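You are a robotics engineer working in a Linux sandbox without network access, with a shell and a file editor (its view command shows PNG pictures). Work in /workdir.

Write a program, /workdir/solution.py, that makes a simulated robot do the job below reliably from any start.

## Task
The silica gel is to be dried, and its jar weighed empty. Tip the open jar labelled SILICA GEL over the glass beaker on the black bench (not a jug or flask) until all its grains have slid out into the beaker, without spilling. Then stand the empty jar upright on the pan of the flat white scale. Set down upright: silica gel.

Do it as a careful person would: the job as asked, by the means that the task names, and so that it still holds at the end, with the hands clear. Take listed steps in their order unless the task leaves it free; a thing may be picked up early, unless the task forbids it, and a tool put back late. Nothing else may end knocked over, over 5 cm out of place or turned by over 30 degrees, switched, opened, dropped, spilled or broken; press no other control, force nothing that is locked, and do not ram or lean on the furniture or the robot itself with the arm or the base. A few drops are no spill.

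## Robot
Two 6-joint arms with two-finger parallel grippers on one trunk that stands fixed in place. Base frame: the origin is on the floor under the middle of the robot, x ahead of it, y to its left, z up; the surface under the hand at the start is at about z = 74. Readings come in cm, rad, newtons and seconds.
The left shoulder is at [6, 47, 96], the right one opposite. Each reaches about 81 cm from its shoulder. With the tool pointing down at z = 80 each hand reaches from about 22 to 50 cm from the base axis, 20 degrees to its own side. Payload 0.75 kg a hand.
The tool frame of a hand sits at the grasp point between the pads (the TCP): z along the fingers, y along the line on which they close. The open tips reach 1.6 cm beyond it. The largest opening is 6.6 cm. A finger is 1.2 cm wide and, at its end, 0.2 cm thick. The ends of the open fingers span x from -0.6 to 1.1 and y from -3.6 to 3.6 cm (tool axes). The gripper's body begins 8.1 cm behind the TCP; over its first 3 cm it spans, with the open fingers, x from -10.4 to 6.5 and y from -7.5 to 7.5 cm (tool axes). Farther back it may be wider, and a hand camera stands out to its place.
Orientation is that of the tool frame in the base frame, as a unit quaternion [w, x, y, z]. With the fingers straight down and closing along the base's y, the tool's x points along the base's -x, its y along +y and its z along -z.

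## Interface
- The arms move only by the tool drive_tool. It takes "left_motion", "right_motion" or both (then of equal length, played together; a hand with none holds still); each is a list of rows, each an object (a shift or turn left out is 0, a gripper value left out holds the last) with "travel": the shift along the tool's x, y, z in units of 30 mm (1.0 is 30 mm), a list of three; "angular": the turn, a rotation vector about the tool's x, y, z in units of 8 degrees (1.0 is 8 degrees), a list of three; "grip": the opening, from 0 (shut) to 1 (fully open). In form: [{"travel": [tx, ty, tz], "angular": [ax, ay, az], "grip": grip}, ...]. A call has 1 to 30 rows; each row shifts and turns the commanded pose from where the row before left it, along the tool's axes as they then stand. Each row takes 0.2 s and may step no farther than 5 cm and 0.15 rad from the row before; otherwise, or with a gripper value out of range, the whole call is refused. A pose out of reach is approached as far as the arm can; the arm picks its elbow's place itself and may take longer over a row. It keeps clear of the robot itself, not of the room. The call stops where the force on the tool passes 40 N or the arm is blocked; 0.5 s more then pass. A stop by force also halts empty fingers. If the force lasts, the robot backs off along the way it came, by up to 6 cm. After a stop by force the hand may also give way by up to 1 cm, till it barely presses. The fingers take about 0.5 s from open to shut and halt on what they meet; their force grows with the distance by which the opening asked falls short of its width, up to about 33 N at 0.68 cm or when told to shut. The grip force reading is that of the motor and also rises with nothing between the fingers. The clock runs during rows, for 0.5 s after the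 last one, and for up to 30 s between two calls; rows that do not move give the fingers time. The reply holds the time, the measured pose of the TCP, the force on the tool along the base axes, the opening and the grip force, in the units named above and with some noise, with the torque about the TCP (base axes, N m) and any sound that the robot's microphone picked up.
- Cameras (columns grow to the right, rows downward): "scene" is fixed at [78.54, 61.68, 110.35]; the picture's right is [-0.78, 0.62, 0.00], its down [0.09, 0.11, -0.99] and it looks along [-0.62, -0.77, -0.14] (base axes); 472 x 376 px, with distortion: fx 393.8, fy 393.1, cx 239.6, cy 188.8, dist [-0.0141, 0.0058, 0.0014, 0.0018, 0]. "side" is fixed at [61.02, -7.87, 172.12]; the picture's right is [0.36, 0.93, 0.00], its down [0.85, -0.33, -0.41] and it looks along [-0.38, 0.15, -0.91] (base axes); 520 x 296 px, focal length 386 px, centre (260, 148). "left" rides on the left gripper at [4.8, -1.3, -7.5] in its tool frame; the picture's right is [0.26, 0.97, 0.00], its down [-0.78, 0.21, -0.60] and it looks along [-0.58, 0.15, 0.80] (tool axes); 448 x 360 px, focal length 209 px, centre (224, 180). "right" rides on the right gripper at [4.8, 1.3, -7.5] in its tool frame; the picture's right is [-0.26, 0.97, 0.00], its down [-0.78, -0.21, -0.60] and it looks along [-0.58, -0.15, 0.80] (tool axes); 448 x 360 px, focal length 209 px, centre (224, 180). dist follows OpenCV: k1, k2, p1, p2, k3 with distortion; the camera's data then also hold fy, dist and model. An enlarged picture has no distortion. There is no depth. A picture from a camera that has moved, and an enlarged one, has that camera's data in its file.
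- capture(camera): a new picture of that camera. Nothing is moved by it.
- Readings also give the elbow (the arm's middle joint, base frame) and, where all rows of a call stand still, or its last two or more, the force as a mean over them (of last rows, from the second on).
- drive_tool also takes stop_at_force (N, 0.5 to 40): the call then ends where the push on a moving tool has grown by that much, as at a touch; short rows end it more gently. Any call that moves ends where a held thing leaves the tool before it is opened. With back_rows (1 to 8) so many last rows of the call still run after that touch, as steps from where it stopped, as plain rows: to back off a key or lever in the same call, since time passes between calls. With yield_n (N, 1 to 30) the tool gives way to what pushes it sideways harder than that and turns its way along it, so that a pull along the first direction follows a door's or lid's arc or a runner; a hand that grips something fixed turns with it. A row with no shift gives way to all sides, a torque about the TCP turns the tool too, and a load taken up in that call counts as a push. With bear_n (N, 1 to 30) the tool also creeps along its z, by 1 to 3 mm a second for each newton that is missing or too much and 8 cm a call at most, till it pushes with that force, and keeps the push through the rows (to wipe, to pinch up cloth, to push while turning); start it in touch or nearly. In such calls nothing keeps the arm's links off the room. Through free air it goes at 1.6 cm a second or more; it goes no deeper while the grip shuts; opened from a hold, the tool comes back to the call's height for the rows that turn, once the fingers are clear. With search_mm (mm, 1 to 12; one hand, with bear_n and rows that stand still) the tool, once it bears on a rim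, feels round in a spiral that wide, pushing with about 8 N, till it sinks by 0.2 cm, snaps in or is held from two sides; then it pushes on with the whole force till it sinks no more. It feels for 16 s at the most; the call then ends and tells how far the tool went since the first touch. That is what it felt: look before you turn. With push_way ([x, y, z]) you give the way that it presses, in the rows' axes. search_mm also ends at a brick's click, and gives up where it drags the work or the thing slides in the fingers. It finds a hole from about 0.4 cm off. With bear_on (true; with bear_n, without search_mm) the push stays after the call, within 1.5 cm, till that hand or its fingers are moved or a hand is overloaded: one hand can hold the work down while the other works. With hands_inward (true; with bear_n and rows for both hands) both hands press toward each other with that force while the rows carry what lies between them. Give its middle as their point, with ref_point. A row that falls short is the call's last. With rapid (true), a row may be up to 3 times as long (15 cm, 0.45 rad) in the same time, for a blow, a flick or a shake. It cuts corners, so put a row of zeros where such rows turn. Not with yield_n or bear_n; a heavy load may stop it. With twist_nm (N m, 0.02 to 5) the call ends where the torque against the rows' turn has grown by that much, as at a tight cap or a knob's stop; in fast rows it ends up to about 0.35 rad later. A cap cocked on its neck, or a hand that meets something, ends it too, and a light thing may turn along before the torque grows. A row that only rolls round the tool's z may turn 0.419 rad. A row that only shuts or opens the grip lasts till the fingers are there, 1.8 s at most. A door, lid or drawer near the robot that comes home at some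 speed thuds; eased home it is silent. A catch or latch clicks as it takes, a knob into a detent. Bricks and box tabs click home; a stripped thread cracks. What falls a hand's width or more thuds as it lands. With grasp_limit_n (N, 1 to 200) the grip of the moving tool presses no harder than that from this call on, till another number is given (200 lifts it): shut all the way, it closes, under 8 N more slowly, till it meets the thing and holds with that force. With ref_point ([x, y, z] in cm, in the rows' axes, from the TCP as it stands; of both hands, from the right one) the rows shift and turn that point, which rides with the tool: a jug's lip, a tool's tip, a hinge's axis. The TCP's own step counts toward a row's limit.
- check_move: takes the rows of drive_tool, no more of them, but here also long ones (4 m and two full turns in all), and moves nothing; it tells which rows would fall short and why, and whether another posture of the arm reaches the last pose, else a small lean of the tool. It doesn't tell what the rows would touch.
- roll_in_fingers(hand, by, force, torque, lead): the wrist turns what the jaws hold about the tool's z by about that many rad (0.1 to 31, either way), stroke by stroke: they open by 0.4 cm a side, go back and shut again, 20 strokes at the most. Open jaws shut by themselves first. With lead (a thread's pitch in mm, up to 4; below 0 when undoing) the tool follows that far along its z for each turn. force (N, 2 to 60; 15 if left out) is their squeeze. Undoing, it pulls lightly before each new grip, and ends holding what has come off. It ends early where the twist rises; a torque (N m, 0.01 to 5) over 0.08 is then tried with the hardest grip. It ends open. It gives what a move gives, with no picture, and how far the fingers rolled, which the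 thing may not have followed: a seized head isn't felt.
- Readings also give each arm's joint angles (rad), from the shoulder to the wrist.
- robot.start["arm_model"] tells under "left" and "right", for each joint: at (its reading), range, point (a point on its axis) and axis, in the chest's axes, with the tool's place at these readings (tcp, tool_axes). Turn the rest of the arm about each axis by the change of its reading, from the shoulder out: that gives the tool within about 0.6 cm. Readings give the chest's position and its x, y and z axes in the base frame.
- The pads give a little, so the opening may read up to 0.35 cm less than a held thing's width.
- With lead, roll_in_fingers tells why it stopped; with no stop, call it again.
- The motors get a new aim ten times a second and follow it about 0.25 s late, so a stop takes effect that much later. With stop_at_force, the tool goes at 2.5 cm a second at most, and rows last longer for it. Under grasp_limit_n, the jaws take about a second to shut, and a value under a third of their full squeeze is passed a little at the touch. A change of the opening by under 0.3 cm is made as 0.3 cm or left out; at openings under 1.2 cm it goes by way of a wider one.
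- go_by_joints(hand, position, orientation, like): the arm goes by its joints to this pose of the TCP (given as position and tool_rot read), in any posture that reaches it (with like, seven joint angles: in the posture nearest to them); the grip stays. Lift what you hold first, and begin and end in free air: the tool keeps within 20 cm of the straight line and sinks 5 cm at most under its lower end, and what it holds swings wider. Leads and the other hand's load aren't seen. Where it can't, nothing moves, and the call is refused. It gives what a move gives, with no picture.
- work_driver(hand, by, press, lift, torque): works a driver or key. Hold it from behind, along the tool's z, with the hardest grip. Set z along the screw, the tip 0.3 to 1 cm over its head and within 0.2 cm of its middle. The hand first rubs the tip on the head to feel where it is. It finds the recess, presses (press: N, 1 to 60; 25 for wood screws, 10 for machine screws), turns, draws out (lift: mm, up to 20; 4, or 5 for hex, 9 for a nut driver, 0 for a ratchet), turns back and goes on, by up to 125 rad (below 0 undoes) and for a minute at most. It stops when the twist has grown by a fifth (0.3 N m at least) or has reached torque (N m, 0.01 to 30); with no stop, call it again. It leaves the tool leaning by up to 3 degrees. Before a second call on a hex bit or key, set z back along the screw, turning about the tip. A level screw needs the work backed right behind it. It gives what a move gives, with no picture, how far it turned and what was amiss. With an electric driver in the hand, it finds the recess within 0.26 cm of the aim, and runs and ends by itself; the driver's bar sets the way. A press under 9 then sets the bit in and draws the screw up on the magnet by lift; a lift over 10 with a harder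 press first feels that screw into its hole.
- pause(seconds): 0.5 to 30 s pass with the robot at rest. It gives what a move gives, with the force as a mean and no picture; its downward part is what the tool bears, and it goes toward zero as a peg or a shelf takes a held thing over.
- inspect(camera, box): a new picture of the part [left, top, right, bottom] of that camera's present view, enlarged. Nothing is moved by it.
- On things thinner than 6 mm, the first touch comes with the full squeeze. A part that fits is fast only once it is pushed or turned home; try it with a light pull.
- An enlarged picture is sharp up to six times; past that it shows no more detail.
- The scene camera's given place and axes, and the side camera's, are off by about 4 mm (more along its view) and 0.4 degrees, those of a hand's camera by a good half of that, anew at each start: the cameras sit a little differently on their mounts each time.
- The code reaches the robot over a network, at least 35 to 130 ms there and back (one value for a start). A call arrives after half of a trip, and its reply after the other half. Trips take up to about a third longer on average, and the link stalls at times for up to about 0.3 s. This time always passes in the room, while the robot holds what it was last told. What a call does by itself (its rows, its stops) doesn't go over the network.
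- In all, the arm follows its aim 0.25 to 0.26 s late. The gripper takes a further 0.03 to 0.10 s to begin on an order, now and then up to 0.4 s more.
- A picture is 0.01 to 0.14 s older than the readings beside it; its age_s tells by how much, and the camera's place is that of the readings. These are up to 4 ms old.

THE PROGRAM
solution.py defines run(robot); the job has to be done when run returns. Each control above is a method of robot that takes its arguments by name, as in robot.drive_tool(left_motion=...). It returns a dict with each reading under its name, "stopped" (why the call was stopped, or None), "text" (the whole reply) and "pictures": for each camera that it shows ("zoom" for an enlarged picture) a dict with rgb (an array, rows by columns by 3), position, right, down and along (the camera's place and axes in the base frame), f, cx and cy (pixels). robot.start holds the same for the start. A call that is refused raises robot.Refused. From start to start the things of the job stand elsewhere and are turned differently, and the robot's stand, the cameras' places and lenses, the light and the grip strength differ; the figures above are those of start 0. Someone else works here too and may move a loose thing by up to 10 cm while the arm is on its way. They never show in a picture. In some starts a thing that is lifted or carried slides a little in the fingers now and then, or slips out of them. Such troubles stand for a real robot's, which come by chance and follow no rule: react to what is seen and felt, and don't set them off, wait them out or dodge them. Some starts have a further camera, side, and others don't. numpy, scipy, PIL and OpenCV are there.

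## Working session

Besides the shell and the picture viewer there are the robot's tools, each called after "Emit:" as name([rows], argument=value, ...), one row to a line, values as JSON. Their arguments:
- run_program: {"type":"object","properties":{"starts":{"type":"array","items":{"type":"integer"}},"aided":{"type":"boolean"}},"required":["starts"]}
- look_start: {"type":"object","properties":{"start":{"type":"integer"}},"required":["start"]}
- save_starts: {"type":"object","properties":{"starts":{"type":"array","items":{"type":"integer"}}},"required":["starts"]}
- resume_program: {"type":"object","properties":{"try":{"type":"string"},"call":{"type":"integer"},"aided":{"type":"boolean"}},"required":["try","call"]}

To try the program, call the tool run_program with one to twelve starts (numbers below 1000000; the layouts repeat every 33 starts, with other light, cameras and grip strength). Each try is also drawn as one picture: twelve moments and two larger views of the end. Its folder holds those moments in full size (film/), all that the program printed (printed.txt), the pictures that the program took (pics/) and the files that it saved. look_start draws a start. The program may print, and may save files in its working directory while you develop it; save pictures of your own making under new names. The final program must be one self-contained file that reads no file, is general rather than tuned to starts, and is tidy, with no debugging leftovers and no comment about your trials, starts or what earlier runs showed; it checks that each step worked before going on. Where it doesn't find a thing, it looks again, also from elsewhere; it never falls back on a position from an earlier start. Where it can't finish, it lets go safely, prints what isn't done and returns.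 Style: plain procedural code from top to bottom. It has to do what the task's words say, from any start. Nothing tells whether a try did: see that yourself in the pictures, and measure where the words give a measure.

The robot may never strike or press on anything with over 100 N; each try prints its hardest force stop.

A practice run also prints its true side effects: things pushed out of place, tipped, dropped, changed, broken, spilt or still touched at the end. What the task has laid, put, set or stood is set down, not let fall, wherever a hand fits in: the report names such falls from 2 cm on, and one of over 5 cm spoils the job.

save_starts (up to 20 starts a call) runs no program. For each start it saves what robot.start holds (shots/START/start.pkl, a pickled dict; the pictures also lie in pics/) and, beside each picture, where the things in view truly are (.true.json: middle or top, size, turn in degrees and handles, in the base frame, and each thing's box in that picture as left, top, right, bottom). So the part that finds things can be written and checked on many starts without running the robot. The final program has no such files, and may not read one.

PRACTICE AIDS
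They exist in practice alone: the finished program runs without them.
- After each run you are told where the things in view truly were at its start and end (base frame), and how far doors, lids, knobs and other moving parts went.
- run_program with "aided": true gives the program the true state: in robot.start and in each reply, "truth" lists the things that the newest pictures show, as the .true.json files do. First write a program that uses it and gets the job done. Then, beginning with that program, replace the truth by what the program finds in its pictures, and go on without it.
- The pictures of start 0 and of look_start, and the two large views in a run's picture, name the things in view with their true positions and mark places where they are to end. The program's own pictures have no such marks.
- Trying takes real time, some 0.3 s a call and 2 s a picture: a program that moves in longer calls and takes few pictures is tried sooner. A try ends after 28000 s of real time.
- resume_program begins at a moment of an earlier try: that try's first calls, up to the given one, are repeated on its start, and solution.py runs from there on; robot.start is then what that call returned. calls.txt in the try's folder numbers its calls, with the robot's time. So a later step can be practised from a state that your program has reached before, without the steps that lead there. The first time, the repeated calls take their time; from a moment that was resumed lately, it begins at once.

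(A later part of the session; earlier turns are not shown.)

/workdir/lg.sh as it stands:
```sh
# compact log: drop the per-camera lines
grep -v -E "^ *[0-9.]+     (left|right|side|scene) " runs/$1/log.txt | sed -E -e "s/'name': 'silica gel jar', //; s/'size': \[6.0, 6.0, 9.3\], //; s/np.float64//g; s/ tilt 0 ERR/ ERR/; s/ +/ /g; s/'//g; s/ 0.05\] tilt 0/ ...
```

Emit:
run_program(starts=[1323,1555,1788,2022,2256,2488,2721,2954,3186,3418,3650,3882], aided=true)

```text
start 1323: the program ran to its end; ended at 111 s after 137 calls; force stops 0; side effects: none; picture: runs/023_start1323/film.png
truly, at the start (base frame, cm): silica gel jar middle [53.6, -0.5, 78.6], turned -36.0 degrees; lab beaker middle [50.6, 24.2, 78.7], turned -55.0 degrees; bench scale pan top [37.3, -17.0, 75.8], turned -90.0 degrees; bench scale middle [35.5, -17.0, 74.9], turned -90.0 degrees; bench scale tare button middle [26.9, -22.5, 75.9], slid to -0.0 (shut 0.0, open 0.2); lab thermometer middle [26.0, 30.0, 74.5], turned -90.0 degrees; soapy water tray middle [52.8, -20.0, 76.1], turned -90.0 degrees
truly, at the end (base frame, cm): silica gel jar middle [37.5, -16.9, 80.4], turned -55.0 degrees; lab beaker middle [50.6, 24.2, 78.7], turned -55.0 degrees; bench scale pan top [37.3, -17.0, 75.8], turned -90.0 degrees; lab thermometer middle [26.0, 30.0, 74.5], turned -90.0 degrees; bench scale tare button middle [26.9, -22.5, 75.9], slid to -0.0 (shut 0.0, open 0.2); bench scale middle [35.5, -17.0, 74.9], turned -90.0 degrees; water jug middle [33.5, -64.5, 84.5], turned -140.0 degrees; front organiser lid middle [64.7, 47.7, 89.6], turned to -0.0 degrees (shut 0.0, open 100.0); measuring jug middle [59.0, -45.0, 81.2], turned -70.0 degrees; lid middle [54.0, 56.0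, 82.9], turned -90.0 degrees; soapy water tray middle [52.8, -20.0, 76.1], turned -90.0 degrees; silica sand jar middle [54.0, 56.0, 78.6], turned -90.0 degrees
truly, parts that move: bench scale tare button slides from 0 (shut) to 2 (open) mm: -0 at the start, -0 to -0 on the way, -0 at the end; front organiser lid turns from 0 (shut) to 100 (open) degrees: -0 at the start, -0 to -0 on the way, -0 at the end; second organiser lid turns from 0 (shut) to 100 (open) degrees: -0 at the start, -0 to -0 on the way, -0 at the end; third organiser lid turns from 0 (shut) to 100 (open) degrees: -0 at the start, -0 to -0 on the way, -0 at the end; rear organiser lid turns from 0 (shut) to 100 (open) degrees: -0 at the start, -0 to -0 on the way, -0 at the end; ultrasonic cleaner start key slides from 0 (shut) to 2 (open) mm: -0 at the start, -0 to -0 on the way, -0 at the end; ultrasonic cleaner lid turns from 0 (shut) to 100 (open) degrees: -0 at the start, -0 to -0 on the way, -0 at the end; spare valve knob turns from 0 (shut) to 180 (open) degrees: -0 at the start, -0 to -0 on the way, -0 at the end
Done: the gel is poured and the jar stands on the scale.

start 1555: the program ran to its end; ended at 393 s after 502 calls; force stops 1, the hardest at 40 N; side effects: none; picture: runs/023_start1555/film.png
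truly, at the start (base frame, cm): silica gel jar middle [48.9, 3.1, 78.6], turned 89.0 degrees; lab beaker middle [43.9, 17.9, 78.7], turned -30.0 degrees; bench scale pan top [32.3, -17.0, 75.8], turned -90.0 degrees; bench scale middle [30.5, -17.0, 74.9], turned -90.0 degrees; bench scale tare button middle [21.9, -22.5, 75.9], slid to -0.0 (shut 0.0, open 0.2); lab thermometer middle [21.0, 30.0, 74.5], turned -90.0 degrees; soapy water tray middle [47.8, -20.0, 76.1], turned -90.0 degrees
truly, at the end (base frame, cm): silica gel jar middle [32.3, -17.2, 80.4], turned -71.0 degrees; lab beaker middle [41.1, 19.1, 78.7], turned -5.0 degrees; bench scale pan top [32.3, -17.0, 75.8], turned -90.0 degrees; front organiser lid middle [59.7, 47.7, 89.6], turned to -0.0 degrees (shut 0.0, open 100.0); measuring jug middle [54.0, -45.0, 81.2], turned -70.0 degrees; bench scale tare button middle [21.9, -22.5, 75.9], slid to -0.0 (shut 0.0, open 0.2); lab thermometer middle [21.0, 30.0, 74.5], turned -90.0 degrees; lid middle [49.0, 56.0, 82.9], turned -90.0 degrees; bench scale middle [30.5, -17.0, 74.9], turned -90.0 degrees; water jug middle [28.5, -64.5, 84.5], turned -140.0 degrees; soapy water tray middle [47.8, -20.0, 76.1], turned -90.0 degrees; second organiser lid middle [65.4, 47.7, 89.6], turned to -0.0 degrees (shut 0.0, open 100.0); slit foam collar middle [66.5, -18.6, 90.7]; silica sand jar middle [49.0, 56.0, 78.6], turned -90.0 degrees; foam pad middle [66.2, -18.4, 88.2]; ultrasonic cleaner lid middle [66.2, -19.6, 86.7], turned to -0.0 degrees (shut 0.0, open 100.0)
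truly, parts that move: bench scale tare button slides from 0 (shut) to 2 (open) mm: -0 at the start, -0 to -0 on the way, -0 at the end; front organiser lid turns from 0 (shut) to 100 (open) degrees: -0 at the start, -0 to -0 on the way, -0 at the end; second organiser lid turns from 0 (shut) to 100 (open) degrees: -0 at the start, -0 to -0 on the way, -0 at the end; ultrasonic cleaner lid turns from 0 (shut) to 100 (open) degrees: -0 at the start, -0 to -0 on the way, -0 at the end; third organiser lid turns from 0 (shut) to 100 (open) degrees: -0 at the start, -0 to -0 on the way, -0 at the end; ultrasonic cleaner start key slides from 0 (shut) to 2 (open) mm: -0 at the start, -0 to -0 on the way, -0 at the end; spare valve knob turns from 0 (shut) to 180 (open) degrees: -0 at the start, -0 to -0 on the way, -0 at the end; rear organiser lid turns from 0 (shut) to 100 (open) degrees: -0 at the start, -0 to -0 on the way, -0 at the end
The jar sits badly in the fingers and is put back.
The jar sits badly in the fingers and is put back.
The jar has slipped out of the fingers.
The jar sits badly in the fingers and is put back.
Done: the gel is poured and the jar stands on the scale.

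start 1788: the program ran to its end; ended at 111 s after 142 calls; force stops 0; side effects: none; picture: runs/023_start1788/film.png
truly, at the start (base frame, cm): silica gel jar middle [50.9, 11.2, 78.6], turned 94.0 degrees; lab beaker middle [49.3, 29.8, 78.7], turned 172.0 degrees; bench scale pan top [37.3, -12.0, 75.8], turned -90.0 degrees; bench scale tare button middle [26.9, -17.5, 75.9], slid to -0.0 (shut 0.0, open 0.2); bench scale middle [35.5, -12.0, 74.9], turned -90.0 degrees; lab thermometer middle [26.0, 35.0, 74.5], turned -90.0 degrees; soapy water tray middle [52.8, -15.0, 76.1], turned -90.0 degrees; marker pen middle [60.5, 27.5, 74.9], turned -82.0 degrees
truly, at the end (base frame, cm): silica gel jar middle [38.5, -11.9, 80.4], turned 74.0 degrees; lab beaker middle [49.3, 29.8, 78.7], turned 172.0 degrees; bench scale pan top [37.3, -12.0, 75.8], turned -90.0 degrees; lab thermometer middle [26.0, 35.0, 74.5], turned -90.0 degrees; water jug middle [33.5, -59.5, 84.5], turned -140.0 degrees; bench scale tare button middle [26.9, -17.5, 75.9], slid to -0.0 (shut 0.0, open 0.2); measuring jug middle [59.0, -40.0, 81.2], turned -70.0 degrees; front organiser lid middle [64.7, 52.7, 89.6], turned to -0.0 degrees (shut 0.0, open 100.0); bench scale middle [35.5, -12.0, 74.9], turned -90.0 degrees; lid middle [54.0, 61.0, 82.9], turned -90.0 degrees; wash bottle middle [54.0, -57.1, 84.5], turned -50.0 degrees
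truly, parts that move: bench scale tare button slides from 0 (shut) to 2 (open) mm: -0 at the start, -0 to -0 on the way, -0 at the end; front organiser lid turns from 0 (shut) to 100 (open) degrees: -0 at the start, -0 to -0 on the way, -0 at the end; second organiser lid turns from 0 (shut) to 100 (open) degrees: -0 at the start, -0 to -0 on the way, -0 at the end; third organiser lid turns from 0 (shut) to 100 (open) degrees: -0 at the start, -0 to -0 on the way, -0 at the end; rear organiser lid turns from 0 (shut) to 100 (open) degrees: -0 at the start, -0 to -0 on the way, -0 at the end; ultrasonic cleaner start key slides from 0 (shut) to 2 (open) mm: -0 at the start, -0 to -0 on the way, -0 at the end; spare valve knob turns from 0 (shut) to 180 (open) degrees: -0 at the start, -0 to -0 on the way, -0 at the end; ultrasonic cleaner lid turns from 0 (shut) to 100 (open) degrees: -0 at the start, -0 to -0 on the way, -0 at the end
Done: the gel is poured and the jar stands on the scale.

start 2022: the program ran to its end; ended at 162 s after 203 calls; force stops 0; side effects: none; picture: runs/023_start2022/film.png
truly, at the start (base frame, cm): silica gel jar middle [47.4, -1.5, 78.6], turned 3.0 degrees; lab beaker middle [44.2, 19.7, 78.7], turned 27.0 degrees; bench scale pan top [32.3, -17.0, 75.8], turned -90.0 degrees; bench scale middle [30.5, -17.0, 74.9], turned -90.0 degrees; bench scale tare button middle [21.9, -22.5, 75.9], slid to -0.0 (shut 0.0, open 0.2); lab thermometer middle [21.0, 30.0, 74.5], turned -90.0 degrees; soapy water tray middle [47.8, -20.0, 76.1], turned -90.0 degrees; slit foam collar middle [66.5, -18.6, 90.7]; foam pad middle [66.2, -18.4, 88.2]
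truly, at the end (base frame, cm): silica gel jar middle [32.4, -17.0, 80.4], turned -46.0 degrees; lab beaker middle [44.2, 19.7, 78.7], turned 27.0 degrees; bench scale pan top [32.3, -17.0, 75.8], turned -90.0 degrees; front organiser lid middle [59.7, 47.7, 89.6], turned to -0.0 degrees (shut 0.0, open 100.0); measuring jug middle [54.0, -45.0, 81.2], turned -70.0 degrees; lab thermometer middle [21.0, 30.0, 74.5], turned -90.0 degrees; lid middle [49.0, 56.0, 82.9], turned -90.0 degrees; bench scale middle [30.5, -17.0, 74.9], turned -90.0 degrees; water jug middle [28.5, -64.5, 84.5], turned -140.0 degrees; soapy water tray middle [47.8, -20.0, 76.1], turned -90.0 degrees; second organiser lid middle [65.4, 47.7, 89.6], turned to -0.0 degrees (shut 0.0, open 100.0); slit foam collar middle [66.5, -18.6, 90.7]; silica sand jar middle [49.0, 56.0, 78.6], turned -90.0 degrees; foam pad middle [66.2, -18.4, 88.2]; ultrasonic cleaner lid middle [66.2, -19.6, 86.7], turned to -0.0 degrees (shut 0.0, open 100.0); marker pen middle [55.5, 22.5, 74.9], turned -82.0 degrees
truly, parts that move: bench scale tare button slides from 0 (shut) to 2 (open) mm: -0 at the start, -0 to -0 on the way, -0 at the end; front organiser lid turns from 0 (shut) to 100 (open) degrees: -0 at the start, -0 to -0 on the way, -0 at the end; second organiser lid turns from 0 (shut) to 100 (open) degrees: -0 at the start, -0 to -0 on the way, -0 at the end; ultrasonic cleaner lid turns from 0 (shut) to 100 (open) degrees: -0 at the start, -0 to -0 on the way, -0 at the end; third organiser lid turns from 0 (shut) to 100 (open) degrees: -0 at the start, -0 to -0 on the way, -0 at the end; spare valve knob turns from 0 (shut) to 180 (open) degrees: -0 at the start, -0 to -0 on the way, -0 at the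 end; ultrasonic cleaner start key slides from 0 (shut) to 2 (open) mm: -0 at the start, -0 to -0 on the way, -0 at the end; rear organiser lid turns from 0 (shut) to 100 (open) degrees: -0 at the start, -0 to -0 on the way, -0 at the end
The jar sits badly in the fingers and is put back.
Done: the gel is poured and the jar stands on the scale.

start 2256: the program ran to its end; ended at 113 s after 136 calls; force stops 0; side effects: none; picture: runs/023_start2256/film.png
truly, at the start (base frame, cm): silica gel jar middle [45.4, 5.4, 78.6], turned 103.0 degrees; lab beaker middle [43.4, 23.0, 78.7], turned 24.0 degrees; bench scale pan top [32.3, -17.0, 75.8], turned -90.0 degrees; bench scale middle [30.5, -17.0, 74.9], turned -90.0 degrees; bench scale tare button middle [21.9, -22.5, 75.9], slid to -0.0 (shut 0.0, open 0.2); lab thermometer middle [21.0, 30.0, 74.5], turned -90.0 degrees; marker pen middle [55.5, 22.5, 74.9], turned -82.0 degrees; front organiser lid middle [59.7, 47.7, 89.6], turned to -0.0 degrees (shut 0.0, open 100.0); soapy water tray middle [47.8, -20.0, 76.1], turned -90.0 degrees; slit foam collar middle [66.5, -18.7, 90.7]; second organiser lid middle [65.4, 47.7, 89.6], turned to -0.0 degrees (shut 0.0, open 100.0); foam pad middle [66.2, -18.4, 88.2]
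truly, at the end (base frame, cm): silica gel jar middle [32.7, -16.5, 80.4], turned 67.0 degrees; lab beaker middle [43.4, 23.0, 78.7], turned 24.0 degrees; bench scale pan top [32.3, -17.0, 75.8], turned -90.0 degrees; front organiser lid middle [59.7, 47.7, 89.6], turned to -0.0 degrees (shut 0.0, open 100.0); measuring jug middle [54.0, -45.0, 81.2], turned -70.0 degrees; bench scale tare button middle [21.9, -22.5, 75.9], slid to -0.0 (shut 0.0, open 0.2); lab thermometer middle [21.0, 30.0, 74.5], turned -90.0 degrees; lid middle [49.0, 56.0, 82.9], turned -90.0 degrees; bench scale middle [30.5, -17.0, 74.9], turned -90.0 degrees; water jug middle [28.5, -64.5, 84.5], turned -140.0 degrees; soapy water tray middle [47.8, -20.0, 76.1], turned -90.0 degrees; second organiser lid middle [65.4, 47.7, 89.6], turned to -0.0 degrees (shut 0.0, open 100.0); slit foam collar middle [66.5, -18.7, 90.7]; silica sand jar middle [49.0, 56.0, 78.6], turned -90.0 degrees; foam pad middle [66.2, -18.4, 88.2]; ultrasonic cleaner lid middle [66.2, -19.6, 86.7], turned to -0.0 degrees (shut 0.0, open 100.0)
truly, parts that move: bench scale tare button slides from 0 (shut) to 2 (open) mm: -0 at the start, -0 to -0 on the way, -0 at the end; front organiser lid turns from 0 (shut) to 100 (open) degrees: -0 at the start, -0 to -0 on the way, -0 at the end; second organiser lid turns from 0 (shut) to 100 (open) degrees: -0 at the start, -0 to -0 on the way, -0 at the end; ultrasonic cleaner lid turns from 0 (shut) to 100 (open) degrees: -0 at the start, -0 to -0 on the way, -0 at the end; third organiser lid turns from 0 (shut) to 100 (open) degrees: -0 at the start, -0 to -0 on the way, -0 at the end; ultrasonic cleaner start key slides from 0 (shut) to 2 (open) mm: -0 at the start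, -0 to -0 on the way, -0 at the end; spare valve knob turns from 0 (shut) to 180 (open) degrees: -0 at the start, -0 to -0 on the way, -0 at the end; rear organiser lid turns from 0 (shut) to 100 (open) degrees: -0 at the start, -0 to -0 on the way, -0 at the end
Done: the gel is poured and the jar stands on the scale.

start 2488: the program ran to its end; ended at 119 s after 141 calls; force stops 0; side effects: none; picture: runs/023_start2488/film.png
truly, at the start (base frame, cm): silica gel jar middle [50.2, 4.3, 78.6], turned 70.0 degrees; lab beaker middle [45.2, 16.3, 78.7], turned 15.0 degrees; bench scale pan top [32.3, -12.0, 75.8], turned -90.0 degrees; bench scale middle [30.5, -12.0, 74.9], turned -90.0 degrees; bench scale tare button middle [21.9, -17.5, 75.9], slid to -0.0 (shut 0.0, open 0.2); soapy water tray middle [47.8, -15.0, 76.1], turned -90.0 degrees; lab thermometer middle [21.0, 35.0, 74.5], turned -90.0 degrees; marker pen middle [55.5, 27.5, 74.9], turned -82.0 degrees; slit foam collar middle [66.5, -13.7, 90.7]; foam pad middle [66.2, -13.4, 88.2]; ultrasonic cleaner lid middle [66.2, -14.6, 86.7], turned to -0.0 degrees (shut 0.0, open 100.0)
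truly, at the end (base frame, cm): silica gel jar middle [33.0, -12.6, 80.4], turned -6.0 degrees; lab beaker middle [45.2, 16.3, 78.7], turned 15.0 degrees; bench scale pan top [32.3, -12.0, 75.8], turned -90.0 degrees; measuring jug middle [54.0, -40.0, 81.2], turned -70.0 degrees; water jug middle [28.5, -59.5, 84.5], turned -140.0 degrees; lab thermometer middle [21.0, 35.0, 74.5], turned -90.0 degrees; front organiser lid middle [59.7, 52.7, 89.6], turned to -0.0 degrees (shut 0.0, open 100.0); bench scale tare button middle [21.9, -17.5, 75.9], slid to -0.0 (shut 0.0, open 0.2); wash bottle middle [49.0, -57.1, 84.5], turned -50.0 degrees; bench scale middle [30.5, -12.0, 74.9], turned -90.0 degrees; lid middle [49.0, 61.0, 82.9], turned -90.0 degrees; soapy water tray middle [47.8, -15.0, 76.1], turned -90.0 degrees; marker pen middle [55.5, 27.5, 74.9], turned -82.0 degrees; second organiser lid middle [65.4, 52.7, 89.6], turned to -0.0 degrees (shut 0.0, open 100.0); slit foam collar middle [66.5, -13.7, 90.7]
truly, parts that move: bench scale tare button slides from 0 (shut) to 2 (open) mm: -0 at the start, -0 to -0 on the way, -0 at the end; ultrasonic cleaner lid turns from 0 (shut) to 100 (open) degrees: -0 at the start, -0 to -0 on the way, -0 at the end; front organiser lid turns from 0 (shut) to 100 (open) degrees: -0 at the start, -0 to -0 on the way, -0 at the end; second organiser lid turns from 0 (shut) to 100 (open) degrees: -0 at the start, -0 to -0 on the way, -0 at the end; ultrasonic cleaner start key slides from 0 (shut) to 2 (open) mm: -0 at the start, -0 to -0 on the way, -0 at the end; spare valve knob turns from 0 (shut) to 180 (open) degrees: -0 at the start, -0 to -0 on the way, -0 at the end; third organiser lid turns from 0 (shut) to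 100 (open) degrees: -0 at the start, -0 to -0 on the way, -0 at the end
Done: the gel is poured and the jar stands on the scale.

start 2721: the program ran to its end; ended at 123 s after 164 calls; force stops 0; side effects: none; picture: runs/023_start2721/film.png
truly, at the start (base frame, cm): silica gel jar middle [48.0, 10.3, 78.6], turned 43.0 degrees; lab beaker middle [43.9, 27.4, 78.7], turned -153.0 degrees; bench scale pan top [32.3, -12.0, 75.8], turned -90.0 degrees; bench scale middle [30.5, -12.0, 74.9], turned -90.0 degrees; bench scale tare button middle [21.9, -17.5, 75.9], slid to -0.0 (shut 0.0, open 0.2); lab thermometer middle [21.0, 35.0, 74.5], turned -90.0 degrees; soapy water tray middle [47.8, -15.0, 76.1], turned -90.0 degrees; marker pen middle [55.5, 27.5, 74.9], turned -82.0 degrees; slit foam collar middle [66.5, -13.7, 90.7]; foam pad middle [66.2, -13.4, 88.2]; ultrasonic cleaner lid middle [66.2, -14.6, 86.7], turned to -0.0 degrees (shut 0.0, open 100.0)
truly, at the end (base frame, cm): silica gel jar middle [33.7, -12.0, 80.4], turned 6.0 degrees; lab beaker middle [43.9, 27.4, 78.7], turned -153.0 degrees; bench scale pan top [32.3, -12.0, 75.8], turned -90.0 degrees; measuring jug middle [54.0, -40.0, 81.2], turned -70.0 degrees; water jug middle [28.5, -59.5, 84.5], turned -140.0 degrees; lab thermometer middle [21.0, 35.0, 74.5], turned -90.0 degrees; front organiser lid middle [59.7, 52.7, 89.6], turned to -0.0 degrees (shut 0.0, open 100.0); bench scale tare button middle [21.9, -17.5, 75.9], slid to -0.0 (shut 0.0, open 0.2); lid middle [49.0, 61.0, 82.9], turned -90.0 degrees; wash bottle middle [49.0, -57.1, 84.5], turned -50.0 degrees; bench scale middle [30.5, -12.0, 74.9], turned -90.0 degrees; marker pen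 middle [55.5, 27.5, 74.9], turned -82.0 degrees; soapy water tray middle [47.8, -15.0, 76.1], turned -90.0 degrees; second organiser lid middle [65.4, 52.7, 89.6], turned to -0.0 degrees (shut 0.0, open 100.0); slit foam collar middle [66.5, -13.7, 90.7]
truly, parts that move: bench scale tare button slides from 0 (shut) to 2 (open) mm: -0 at the start, -0 to -0 on the way, -0 at the end; ultrasonic cleaner lid turns from 0 (shut) to 100 (open) degrees: -0 at the start, -0 to -0 on the way, -0 at the end; front organiser lid turns from 0 (shut) to 100 (open) degrees: -0 at the start, -0 to -0 on the way, -0 at the end; second organiser lid turns from 0 (shut) to 100 (open) degrees: -0 at the start, -0 to -0 on the way, -0 at the end; third organiser lid turns from 0 (shut) to 100 (open) degrees: -0 at the start, -0 to -0 on the way, -0 at the end; ultrasonic cleaner start key slides from 0 (shut) to 2 (open) mm: -0 at the start, -0 to -0 on the way, -0 at the end; spare valve knob turns from 0 (shut) to 180 (open) degrees: -0 at the start, -0 to -0 on the way, -0 at the end; rear organiser lid turns from 0 (shut) to 100 (open) degrees: -0 at the start, -0 to -0 on the way, -0 at the end
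Done: the gel is poured and the jar stands on the scale.

start 2954: the program ran to its end; ended at 112 s after 137 calls; force stops 0; side effects: none; picture: runs/023_start2954/film.png
truly, at the start (base frame, cm): silica gel jar middle [46.2, 1.3, 78.6], turned -50.0 degrees; lab beaker middle [44.6, 17.4, 78.7], turned 172.0 degrees; bench scale pan top [32.3, -17.0, 75.8], turned -90.0 degrees; bench scale middle [30.5, -17.0, 74.9], turned -90.0 degrees; lab thermometer middle [21.0, 30.0, 74.5], turned -90.0 degrees; bench scale tare button middle [21.9, -22.5, 75.9], slid to -0.0 (shut 0.0, open 0.2); soapy water tray middle [47.8, -20.0, 76.1], turned -90.0 degrees; slit foam collar middle [66.5, -18.7, 90.7]
truly, at the end (base frame, cm): silica gel jar middle [32.5, -17.2, 80.4], turned -114.0 degrees; lab beaker middle [44.6, 17.4, 78.7], turned 172.0 degrees; bench scale pan top [32.3, -17.0, 75.8], turned -90.0 degrees; front organiser lid middle [59.7, 47.7, 89.6], turned to -0.0 degrees (shut 0.0, open 100.0); measuring jug middle [54.0, -45.0, 81.2], turned -70.0 degrees; bench scale tare button middle [21.9, -22.5, 75.9], slid to -0.0 (shut 0.0, open 0.2); lab thermometer middle [21.0, 30.0, 74.5], turned -90.0 degrees; lid middle [49.0, 56.0, 82.9], turned -90.0 degrees; bench scale middle [30.5, -17.0, 74.9], turned -90.0 degrees; water jug middle [28.5, -64.5, 84.5], turned -140.0 degrees; soapy water tray middle [47.8, -20.0, 76.1], turned -90.0 degrees; second organiser lid middle [65.4, 47.7, 89.6], turned to -0.0 degrees (shut 0.0, open 100.0); slit foam collar middle [66.5, -18.7, 90.7]; silica sand jar middle [49.0, 56.0, 78.6], turned -90.0 degrees; foam pad middle [66.2, -18.4, 88.2]; ultrasonic cleaner lid middle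 [66.2, -19.6, 86.7], turned to -0.0 degrees (shut 0.0, open 100.0)
truly, parts that move: bench scale tare button slides from 0 (shut) to 2 (open) mm: -0 at the start, -0 to -0 on the way, -0 at the end; front organiser lid turns from 0 (shut) to 100 (open) degrees: -0 at the start, -0 to -0 on the way, -0 at the end; second organiser lid turns from 0 (shut) to 100 (open) degrees: -0 at the start, -0 to -0 on the way, -0 at the end; ultrasonic cleaner lid turns from 0 (shut) to 100 (open) degrees: -0 at the start, -0 to -0 on the way, -0 at the end; ultrasonic cleaner start key slides from 0 (shut) to 2 (open) mm: -0 at the start, -0 to -0 on the way, -0 at the end; spare valve knob turns from 0 (shut) to 180 (open) degrees: -0 at the start, -0 to -0 on the way, -0 at the end; third organiser lid turns from 0 (shut) to 100 (open) degrees: -0 at the start, -0 to -0 on the way, -0 at the end; rear organiser lid turns from 0 (shut) to 100 (open) degrees: -0 at the start, -0 to -0 on the way, -0 at the end
Done: the gel is poured and the jar stands on the scale.

start 3186: the program ran to its end; ended at 149 s after 175 calls; force stops 0; side effects: none; picture: runs/023_start3186/film.png
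truly, at the start (base frame, cm): silica gel jar middle [44.1, 3.2, 78.6], turned -48.0 degrees; lab beaker middle [46.5, 24.7, 78.7], turned -13.0 degrees; bench scale pan top [32.3, -12.0, 75.8], turned -90.0 degrees; bench scale middle [30.5, -12.0, 74.9], turned -90.0 degrees; bench scale tare button middle [21.9, -17.5, 75.9], slid to -0.0 (shut 0.0, open 0.2); lab thermometer middle [21.0, 35.0, 74.5], turned -90.0 degrees; marker pen middle [55.5, 27.5, 74.9], turned -82.0 degrees; soapy water tray middle [47.8, -15.0, 76.1], turned -90.0 degrees; front organiser lid middle [59.7, 52.7, 89.6], turned to -0.0 degrees (shut 0.0, open 100.0); slit foam collar middle [66.5, -13.7, 90.7]; foam pad middle [66.2, -13.4, 88.2]; second organiser lid middle [65.4, 52.7, 89.6], turned to -0.0 degrees (shut 0.0, open 100.0); ultrasonic cleaner lid middle [66.2, -14.6, 86.7], turned to -0.0 degrees (shut 0.0, open 100.0)
truly, at the end (base frame, cm): silica gel jar middle [32.4, -12.2, 80.4], turned -110.0 degrees; lab beaker middle [46.5, 24.7, 78.7], turned -13.0 degrees; bench scale pan top [32.3, -12.0, 75.8], turned -90.0 degrees; measuring jug middle [54.0, -40.0, 81.2], turned -70.0 degrees; water jug middle [28.5, -59.5, 84.5], turned -140.0 degrees; lab thermometer middle [21.0, 35.0, 74.5], turned -90.0 degrees; front organiser lid middle [59.7, 52.7, 89.6], turned to -0.0 degrees (shut 0.0, open 100.0); bench scale tare button middle [21.9, -17.5, 75.9], slid to -0.0 (shut 0.0, open 0.2); lid middle [49.0, 61.0, 82.9], turned -90.0 degrees; bench scale middle [30.5, -12.0, 74.9], turned -90.0 degrees; wash bottle middle [49.0, -57.1, 84.5], turned -50.0 degrees; second organiser lid middle [65.4, 52.7, 89.6], turned to -0.0 degrees (shut 0.0, open 100.0);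 soapy water tray middle [47.8, -15.0, 76.1], turned -90.0 degrees; marker pen middle [55.5, 27.5, 74.9], turned -82.0 degrees; slit foam collar middle [66.5, -13.7, 90.7]
truly, parts that move: bench scale tare button slides from 0 (shut) to 2 (open) mm: -0 at the start, -0 to -0 on the way, -0 at the end; front organiser lid turns from 0 (shut) to 100 (open) degrees: -0 at the start, -0 to -0 on the way, -0 at the end; second organiser lid turns from 0 (shut) to 100 (open) degrees: -0 at the start, -0 to -0 on the way, -0 at the end; ultrasonic cleaner lid turns from 0 (shut) to 100 (open) degrees: -0 at the start, -0 to -0 on the way, -0 at the end; third organiser lid turns from 0 (shut) to 100 (open) degrees: -0 at the start, -0 to -0 on the way, -0 at the end; ultrasonic cleaner start key slides from 0 (shut) to 2 (open) mm: -0 at the start, -0 to -0 on the way, -0 at the end; spare valve knob turns from 0 (shut) to 180 (open) degrees: -0 at the start, -0 to -0 on the way, -0 at the end; rear organiser lid turns from 0 (shut) to 100 (open) degrees: -0 at the start, -0 to -0 on the way, -0 at the end
The jar has slipped out of the fingers.
Done: the gel is poured and the jar stands on the scale.

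start 3418: the program ran to its end; ended at 162 s after 200 calls; force stops 0; side effects: none; picture: runs/023_start3418/film.png
truly, at the start (base frame, cm): silica gel jar middle [50.8, 12.5, 78.6], turned 57.0 degrees; lab beaker middle [44.0, 28.5, 78.7], turned 108.0 degrees; bench scale pan top [32.3, -12.0, 75.8], turned -90.0 degrees; bench scale middle [30.5, -12.0, 74.9], turned -90.0 degrees; bench scale tare button middle [21.9, -17.5, 75.9], slid to -0.0 (shut 0.0, open 0.2); soapy water tray middle [47.8, -15.0, 76.1], turned -90.0 degrees; lab thermometer middle [21.0, 35.0, 74.5], turned -90.0 degrees; slit foam collar middle [66.5, -13.6, 90.7]; foam pad middle [66.2, -13.4, 88.2]; ultrasonic cleaner lid middle [66.2, -14.6, 86.7], turned to -0.0 degrees (shut 0.0, open 100.0)
truly, at the end (base frame, cm): silica gel jar middle [32.5, -12.5, 80.4], turned -51.0 degrees; lab beaker middle [44.0, 28.5, 78.7], turned 108.0 degrees; bench scale pan top [32.3, -12.0, 75.8], turned -90.0 degrees; measuring jug middle [54.0, -40.0, 81.2], turned -70.0 degrees; water jug middle [28.5, -59.5, 84.5], turned -140.0 degrees; lab thermometer middle [21.0, 35.0, 74.5], turned -90.0 degrees; front organiser lid middle [59.7, 52.7, 89.6], turned to -0.0 degrees (shut 0.0, open 100.0); bench scale tare button middle [21.9, -17.5, 75.9], slid to -0.0 (shut 0.0, open 0.2); wash bottle middle [49.1, -57.1, 84.5], turned -50.0 degrees; bench scale middle [30.5, -12.0, 74.9], turned -90.0 degrees; lid middle [49.0, 61.0, 82.9], turned -90.0 degrees; soapy water tray middle [47.8, -15.0, 76.1], turned -90.0 degrees; marker pen middle [55.5, 27.5, 74.9], turned -82.0 degrees; second organiser lid middle [65.4, 52.7, 89.6], turned to -0.0 degrees (shut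 0.0, open 100.0); slit foam collar middle [66.5, -13.6, 90.7]
truly, parts that move: bench scale tare button slides from 0 (shut) to 2 (open) mm: -0 at the start, -0 to -0 on the way, -0 at the end; ultrasonic cleaner lid turns from 0 (shut) to 100 (open) degrees: -0 at the start, -0 to -0 on the way, -0 at the end; front organiser lid turns from 0 (shut) to 100 (open) degrees: -0 at the start, -0 to -0 on the way, -0 at the end; second organiser lid turns from 0 (shut) to 100 (open) degrees: -0 at the start, -0 to -0 on the way, -0 at the end; third organiser lid turns from 0 (shut) to 100 (open) degrees: -0 at the start, -0 to -0 on the way, -0 at the end; ultrasonic cleaner start key slides from 0 (shut) to 2 (open) mm: -0 at the start, -0 to -0 on the way, -0 at the end; spare valve knob turns from 0 (shut) to 180 (open) degrees: -0 at the start, -0 to -0 on the way, -0 at the end; rear organiser lid turns from 0 (shut) to 100 (open) degrees: -0 at the start, -0 to -0 on the way, -0 at the end
The jar sits badly in the fingers and is put back.
Done: the gel is poured and the jar stands on the scale.

start 3650: the program ran to its end; ended at 118 s after 160 calls; force stops 0; side effects: none; picture: runs/023_start3650/film.png
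truly, at the start (base frame, cm): silica gel jar middle [46.7, -7.0, 78.6], turned -70.0 degrees; lab beaker middle [44.5, 23.7, 78.7], turned -85.0 degrees; bench scale pan top [32.3, -17.0, 75.8], turned -90.0 degrees; bench scale middle [30.5, -17.0, 74.9], turned -90.0 degrees; bench scale tare button middle [21.9, -22.5, 75.9], slid to -0.0 (shut 0.0, open 0.2); lab thermometer middle [21.0, 30.0, 74.5], turned -90.0 degrees; soapy water tray middle [47.8, -20.0, 76.1], turned -90.0 degrees; marker pen middle [55.5, 22.5, 74.9], turned -82.0 degrees; slit foam collar middle [66.5, -18.6, 90.7]; foam pad middle [66.2, -18.4, 88.2]
truly, at the end (base frame, cm): silica gel jar middle [33.0, -16.8, 80.4], turned -83.0 degrees; lab beaker middle [44.5, 23.7, 78.7], turned -85.0 degrees; bench scale pan top [32.3, -17.0, 75.8], turned -90.0 degrees; front organiser lid middle [59.7, 47.7, 89.6], turned to -0.0 degrees (shut 0.0, open 100.0); measuring jug middle [54.0, -45.0, 81.2], turned -70.0 degrees; lab thermometer middle [21.0, 30.0, 74.5], turned -90.0 degrees; bench scale tare button middle [21.9, -22.5, 75.9], slid to -0.0 (shut 0.0, open 0.2); lid middle [49.0, 56.0, 82.9], turned -90.0 degrees; bench scale middle [30.5, -17.0, 74.9], turned -90.0 degrees; water jug middle [28.5, -64.5, 84.5], turned -140.0 degrees; soapy water tray middle [47.8, -20.0, 76.1], turned -90.0 degrees; second organiser lid middle [65.4, 47.7, 89.6], turned to -0.0 degrees (shut 0.0, open 100.0); slit foam collar middle [66.5, -18.6, 90.7]; silica sand jar middle [49.0, 56.0, 78.6], turned -90.0 degrees; foam pad middle [66.2, -18.4, 88.2]; ultrasonic cleaner lid middle [66.2, -19.6, 86.7], turned to -0.0 degrees (shut 0.0, open 100.0)
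truly, parts that move: bench scale tare button slides from 0 (shut) to 2 (open) mm: -0 at the start, -0 to -0 on the way, -0 at the end; front organiser lid turns from 0 (shut) to 100 (open) degrees: -0 at the start, -0 to -0 on the way, -0 at the end; second organiser lid turns from 0 (shut) to 100 (open) degrees: -0 at the start, -0 to -0 on the way, -0 at the end; ultrasonic cleaner lid turns from 0 (shut) to 100 (open) degrees: -0 at the start, -0 to -0 on the way, -0 at the end; third organiser lid turns from 0 (shut) to 100 (open) degrees: -0 at the start, -0 to -0 on the way, -0 at the end; ultrasonic cleaner start key slides from 0 (shut) to 2 (open) mm: -0 at the start, -0 to -0 on the way, -0 at the end; spare valve knob turns from 0 (shut) to 180 (open) degrees: -0 at the start, -0 to -0 on the way, -0 at the end; rear organiser lid turns from 0 (shut) to 100 (open) degrees: -0 at the start, -0 to -0 on the way, -0 at the end
Done: the gel is poured and the jar stands on the scale.

start 3882: the program ran to its end; ended at 190 s after 594 calls; force stops 0; side effects: none; picture: runs/023_start3882/film.png
truly, at the start (base frame, cm): silica gel jar middle [48.7, -4.8, 78.6], turned 147.0 degrees; lab beaker middle [44.3, 29.3, 78.7], turned -54.0 degrees; bench scale pan top [32.3, -17.0, 75.8], turned -90.0 degrees; bench scale middle [30.5, -17.0, 74.9], turned -90.0 degrees; bench scale tare button middle [21.9, -22.5, 75.9], slid to -0.0 (shut 0.0, open 0.2); soapy water tray middle [47.8, -20.0, 76.1], turned -90.0 degrees; lab thermometer middle [21.0, 30.0, 74.5], turned -90.0 degrees; slit foam collar middle [66.5, -18.6, 90.7]; foam pad middle [66.2, -18.4, 88.2]
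truly, at the end (base frame, cm): silica gel jar middle [48.7, -4.8, 78.6], turned 147.0 degrees; lab beaker middle [44.3, 29.3, 78.7], turned -54.0 degrees; bench scale pan top [32.3, -17.0, 75.8], turned -90.0 degrees; ultrasonic cleaner start key middle [65.4, -9.3, 81.5], slid to -0.0 (shut 0.0, open 0.2); marker pen middle [55.5, 22.5, 74.9], turned -82.0 degrees; bench scale middle [30.5, -17.0, 74.9], turned -90.0 degrees; soapy water tray middle [47.8, -20.0, 76.1], turned -90.0 degrees; slit foam collar middle [66.5, -18.6, 90.7]; foam pad middle [66.2, -18.4, 88.2]; method sheet middle [68.4, 5.4, 74.0], its own corners [[55.7, 14.7, 74.0], [55.5, -3.5, 74.0], [81.2, -3.9, 74.0], [81.4, 14.3, 74.0]], 100% lying open; ultrasonic cleaner lid middle [66.2, -19.6, 86.7], turned to -0.0 degrees (shut 0.0, open 100.0); spare lead plug middle [68.4, -5.8, 74.8], turned -90.0 degrees; measuring jug middle [54.0, -45.0, 81.2], turned -70.0 degrees; ultrasonic cleaner middle [67.1, -19.4, 80.2], turned -91.0 degrees; bench scale tare button middle [21.9, -22.5, 75.9], slid to -0.0 (shut 0.0, open 0.2); lab thermometer middle [21.0, 30.0, 74.5], turned -90.0 degrees
truly, parts that move: bench scale tare button slides from 0 (shut) to 2 (open) mm: -0 at the start, -0 to -0 on the way, -0 at the end; front organiser lid turns from 0 (shut) to 100 (open) degrees: -0 at the start, -0 to -0 on the way, -0 at the end; second organiser lid turns from 0 (shut) to 100 (open) degrees: -0 at the start, -0 to -0 on the way, -0 at the end; ultrasonic cleaner lid turns from 0 (shut) to 100 (open) degrees: -0 at the start, -0 to -0 on the way, -0 at the end; third organiser lid turns from 0 (shut) to 100 (open) degrees: -0 at the start, -0 to -0 on the way, -0 at the end; ultrasonic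 cleaner start key slides from 0 (shut) to 2 (open) mm: -0 at the start, -0 to -0 on the way, -0 at the end
Not done: the jar isn't emptied or on the scale, as the jar was handled too often.
```

```bash
cd /workdir && head -75 runs/023_start3882/log.txt | cut -c1-130; echo ======; sh lg.sh 023_start1555 150 | grep -v -E "held - |= jar|SEARCH| down |scale|way in.*True" | awk '/= beaker/{split($0,a,"ERR"); if (length(a[2])>0) {print $1,$3,$4,$5,$6,$7,$8,"ERR",a[2]}; next} {print}' | cut -c1-140 | awk '$1>150 && $1<300'
```

```text
  4.3   SEARCH jar
  4.3     scene jar fit 0.97 surprise 1.11 [48.73 -5.62 80.88]
  4.3     left jar fit 0.92 surprise 2.03 [47.27 -3.2  78.26]
  4.3     right jar fit 0.77 surprise 0.6 [50.39 -3.69 84.16]
  4.3   = jar 2.65 [49.04 -5.24 78.65] tilt 0 ERR [ 0.34 -0.44  0.05] tilt 0
  4.3   SEARCH beaker
  4.3     right beaker nothing 0.3 8.73 2.36
  4.3     left beaker nothing 0.41 8.38 1.33
  4.3     scene beaker fit 0.57 surprise 3.73 [40.18  9.48 85.34]
  4.3   = beaker 0.57 [37.29  7.49 78.75] tilt 0 ERR [ -7.01 -21.81   0.05] tilt 0
  4.3     right beaker fit 0.7 surprise 0.19 [46.14 28.78 83.98]
  4.3     left beaker fit 0.71 surprise 0.98 [45.78 28.52 82.94]
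  4.3     scene beaker fit 0.63 surprise 0.53 [45.4  28.81 83.75]
  4.3   = beaker 2.04 [45.23 28.79 78.75] tilt 0 ERR [ 0.93 -0.51  0.05] tilt 0
  4.3 scale [ 31. -17.] 0.0 0.68 true [30.5, -17.0, 74.9]
 12.6     scene jar fit 0.98 surprise 0.18 [48.82 -5.41 81.53]
 12.6     left jar fit 0.92 surprise 0.23 [48.5  -5.91 81.96]
 12.6     right jar fit 0.83 surprise 0.03 [48.93 -5.25 81.74]
 12.6   = jar 2.73 [48.88 -5.29 78.65] tilt 0 ERR [ 0.18 -0.49  0.05] tilt 0
 12.6     right beaker fit 0.72 surprise 0.05 [45.13 28.67 83.55]
 12.6     left beaker fit 0.81 surprise 2.05 [45.45 28.38 82.9 ]
 12.6     scene beaker fit 0.54 surprise 0.09 [45.93 29.08 84.02]
 12.6   = beaker 2.06 [45.17 28.71 78.75] tilt 0 ERR [ 0.87 -0.59  0.05] tilt 0
 16.7     scene jar fit 0.97 surprise 0.08 [48.87 -5.4  81.61]
 16.7     right jar fit 0.88 surprise 0.08 [48.87 -5.4  81.82]
 16.7     left jar fit 0.93 surprise 1.33 [49.44 -5.35 82.59]
 16.7   = jar 2.78 [49.08 -5.49 78.65] tilt 0 ERR [ 0.38 -0.69  0.05] tilt 0
 16.7     scene beaker nothing 0.48 2.58 0.7
 16.7     right beaker nothing 0.18 2.5 0.85
 16.7   = beaker 0.0 [45.19 28.5  78.75] tilt 0 ERR [ 0.89 -0.8   0.05] tilt 0
 16.7   SEARCH beaker
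 16.7     right beaker nothing 0.17 8.25 0.85
 16.7     scene beaker fit 0.62 surprise 0.35 [45.9  28.84 84.02]
 16.7   = beaker 0.62 [45.04 28.5  78.75] tilt 0 ERR [ 0.74 -0.8   0.05] tilt 0
 16.7     right beaker nothing 0.25 16.0 0.85
 16.7     right beaker nothing 0.2 8.25 0.83
 16.7     left beaker nothing 0.32 8.22 0.83
 16.7     scene beaker fit 0.56 surprise 7.18 [42.89 10.88 86.53]
 16.7   = beaker 0.56 [37.37  7.13 78.75] tilt 0 ERR [ -6.93 -22.17   0.05] tilt 0
 16.7     right beaker nothing 0.48 16.0 0.81
 16.7     left beaker nothing 0.45 16.0 0.82
 16.7     right beaker nothing 0.41 8.27 1.17
 16.7     left beaker nothing 0.46 8.27 0.9
 16.7     scene beaker fit 0.58 surprise 3.33 [ 32.22 -16.93  81.75]
 16.7   = beaker 0.58 [ 35.28 -13.91  78.75] tilt 0 ERR [ -9.02 -43.21   0.05] tilt 0
 16.7     right beaker nothing 0.49 16.0 0.98
 16.7     left beaker nothing 0.49 16.0 0.75
 16.7     right beaker nothing 0.22 8.3 1.06
 16.7   = beaker 0.0 [55.68 44.84 78.75] tilt 0 ERR [11.38 15.54  0.05] tilt 0
 16.7     right beaker nothing 0.19 16.0 0.87
 23.8     scene jar fit 0.97 surprise 0.07 [48.97 -5.61 81.61]
 23.8     left jar fit 0.96 surprise 0.23 [48.81 -5.4  81.55]
 23.8     right jar fit 0.84 surprise 0.04 [49.04 -5.47 81.75]
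 23.8   = jar 2.77 [49.07 -5.52 78.65] tilt 0 ERR [ 0.37 -0.72  0.05] tilt 0
 23.8   SEARCH beaker
 23.8     right beaker fit 0.7 surprise 0.09 [45.25 28.48 83.46]
 23.8     scene beaker fit 0.63 surprise 0.19 [45.59 28.67 83.81]
 23.8     left beaker fit 0.64 surprise 0.52 [45.38 28.28 82.73]
 23.8   = beaker 1.98 [45.16 28.48 78.75] tilt 0 ERR [ 0.86 -0.82  0.05] tilt 0
 23.8 scale [ 31.  -17.5] 0.0 0.62 true [30.5, -17.0, 74.9]
 28.4     scene jar fit 0.97 surprise 0.08 [48.98 -5.66 81.61]
 28.4     left jar fit 0.92 surprise 0.21 [49.2  -5.62 81.83]
 28.4     right jar fit 0.87 surprise 0.07 [49.04 -5.55 81.79]
 28.4   = jar 2.77 [49.07 -5.56 78.65] tilt 0 ERR [ 0.37 -0.76  0.05] tilt 0
 28.4     scene beaker nothing 0.47 2.55 0.65
 28.4     right beaker nothing 0.15 2.5 0.73
 28.4   = beaker 0.0 [45.12 28.46 78.75] tilt 0 ERR [ 0.82 -0.84  0.05] tilt 0
 28.4   SEARCH beaker
 28.4     right beaker nothing 0.26 8.22 0.73
 28.4     scene beaker fit 0.62 surprise 0.28 [45.83 28.76 83.95]
 28.4   = beaker 0.62 [45.07 28.47 78.75] tilt 0 ERR [ 0.77 -0.83  0.05] tilt 0
 28.4     right beaker nothing 0.38 16.0 0.73
 28.4     right beaker nothing 0.21 8.22 0.71
 28.4     left beaker nothing 0.32 8.21 0.71
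 28.4     scene beaker fit 0.57 surprise 5.02 [40.16  9.17 85.3 ]
======
151.4 gap 5.78 {centre: [45.0, 30.1, 78.7], yaw: 25.0, tilt: 0, foot_top_z: [74.0, 83.4]}
155.2 = held 2.6 [38.12 31.14 91.72] tilt 7 ERR [-0.28 0.34 0.12] tilt 10 in hand [-0.48 0.14 -1.2 ] [34.1 1.27]
159.7 = held 1.8 [44.62 29.93 84.61] tilt 4 ERR [-0.08 0.13 0.01] tilt 4 in hand [-0.45 0.21 -1.2 ] [37.68 2.29]
166.5 = held 1.84 [44.68 30.1 80.85] tilt 3 ERR [-0.02 0.1 -0.05] tilt 3 in hand [-0.53 0.27 -1.16] [38.79 3. ]
173.7 open [ 0.36 -0.04 0.03] {centre: [45.1, 29.7, 78.6], yaw: -2.0, tilt: 0, foot_top_z: [74.0, 83.3]}
178.1 left {centre: [45.1, 29.7, 78.6], yaw: -2.0, tilt: 0, foot_top_z: [74.0, 83.3]}
182.1 beaker 2.32 [41.02 19.33 78.75] ERR ERR  [-0.08 0.23]
186.7 beaker 2.24 [41.01 19.35 78.75] ERR ERR  [-0.09 0.25]
186.7 grip left [26. 15.] 4.31 True offsets [ 0.91 0.16 0.02 -2.62 0.75 0.62]
191.5 beaker 1.47 [41. 19.35 78.75] ERR ERR  [-0.1 0.25]
194.0 beaker 1.5 [40.98 19.36 78.75] ERR ERR  [-0.12 0.26]
201.2 gap 5.75 {centre: [45.2, 29.7, 78.7], yaw: -2.0, tilt: 0, foot_top_z: [74.0, 83.4]}
205.5 t 205.5 stopped in row 16 (left hand): the held thing left the tool; the commanded pose is now the measured one [stopped in row 16 (le
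248.4 beaker 1.45 [40.97 19.35 78.75] ERR ERR  [-0.13 0.25]
259.3 beaker 1.45 [40.98 19.35 78.75] ERR ERR  [-0.12 0.25]
259.3 grip left [26. -0.] 5.32 True offsets [ 1.08 0.14 -0.04 -2.65 0.82 0.27]
265.1 beaker 1.44 [40.98 19.35 78.75] ERR ERR  [-0.12 0.25]
268.1 beaker 1.45 [40.98 19.35 78.75] ERR ERR  [-0.12 0.25]
274.4 gap 5.7 {centre: [41.8, 30.0, 78.6], yaw: -5.0, tilt: 0, foot_top_z: [74.0, 83.3]}
276.8 t 276.8 stopped in row 7 (left hand): the held thing left the tool; the commanded pose is now the measured one [stopped in row 7 (left
276.8 = held 0.0 [41.34 30.11 85.32] tilt 1 ERR [-0.06 -0.09 5.12] tilt 24 in hand [-3.13 0. -1.54] [26.08 0. ]
278.6 = held 0.0 [41.57 29.95 85.3 ] tilt 1 ERR [-0.23 -0.05 5.2 ] tilt 26 in hand [-3.13 0. -1.54] [26.08 0. ]
282.0 = held 0.0 [41.91 29.85 84.4 ] tilt 2 ERR [ 0.11 -0.15 5.3 ] tilt 22 in hand [-3.13 0. -1.54] [26.08 0. ]
284.4 t 284.4 stopped in row 4 (left hand): the force on the tool passed its limit at 40 N (the readings are from after the stop); the comma
284.4 = held 0.0 [42.18 29.63 84.15] tilt 3 ERR [ 0.18 -0.27 5.05] tilt 21 in hand [-3.13 0. -1.54] [26.08 0. ]
286.7 t 286.7 [stops so far: 1, the hardest at 40 N]
287.7 t 287.7 [stops so far: 1, the hardest at 40 N]
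287.7 open [-0.01 -0. -0.18] {centre: [43.6, 29.3, 78.6], yaw: -8.0, tilt: 0, foot_top_z: [74.0, 83.3]}
292.0 t 292.0 [stops so far: 1, the hardest at 40 N]
292.0 left {centre: [43.6, 29.3, 78.6], yaw: -8.0, tilt: 0, foot_top_z: [74.0, 83.3]}
294.5 t 294.5 [stops so far: 1, the hardest at 40 N]
294.5 beaker 2.2 [40.97 19.35 78.75] ERR ERR  [-0.13 0.25]
298.4 t 298.4 [stops so far: 1, the hardest at 40 N]
298.4 beaker 1.41 [40.96 19.36 78.75] ERR ERR  [-0.14 0.26]
298.4 grip left [26. 15.] 4.14 True offsets [ 1.07 0.04 0.07 -2.79 0.72 0.36]
```

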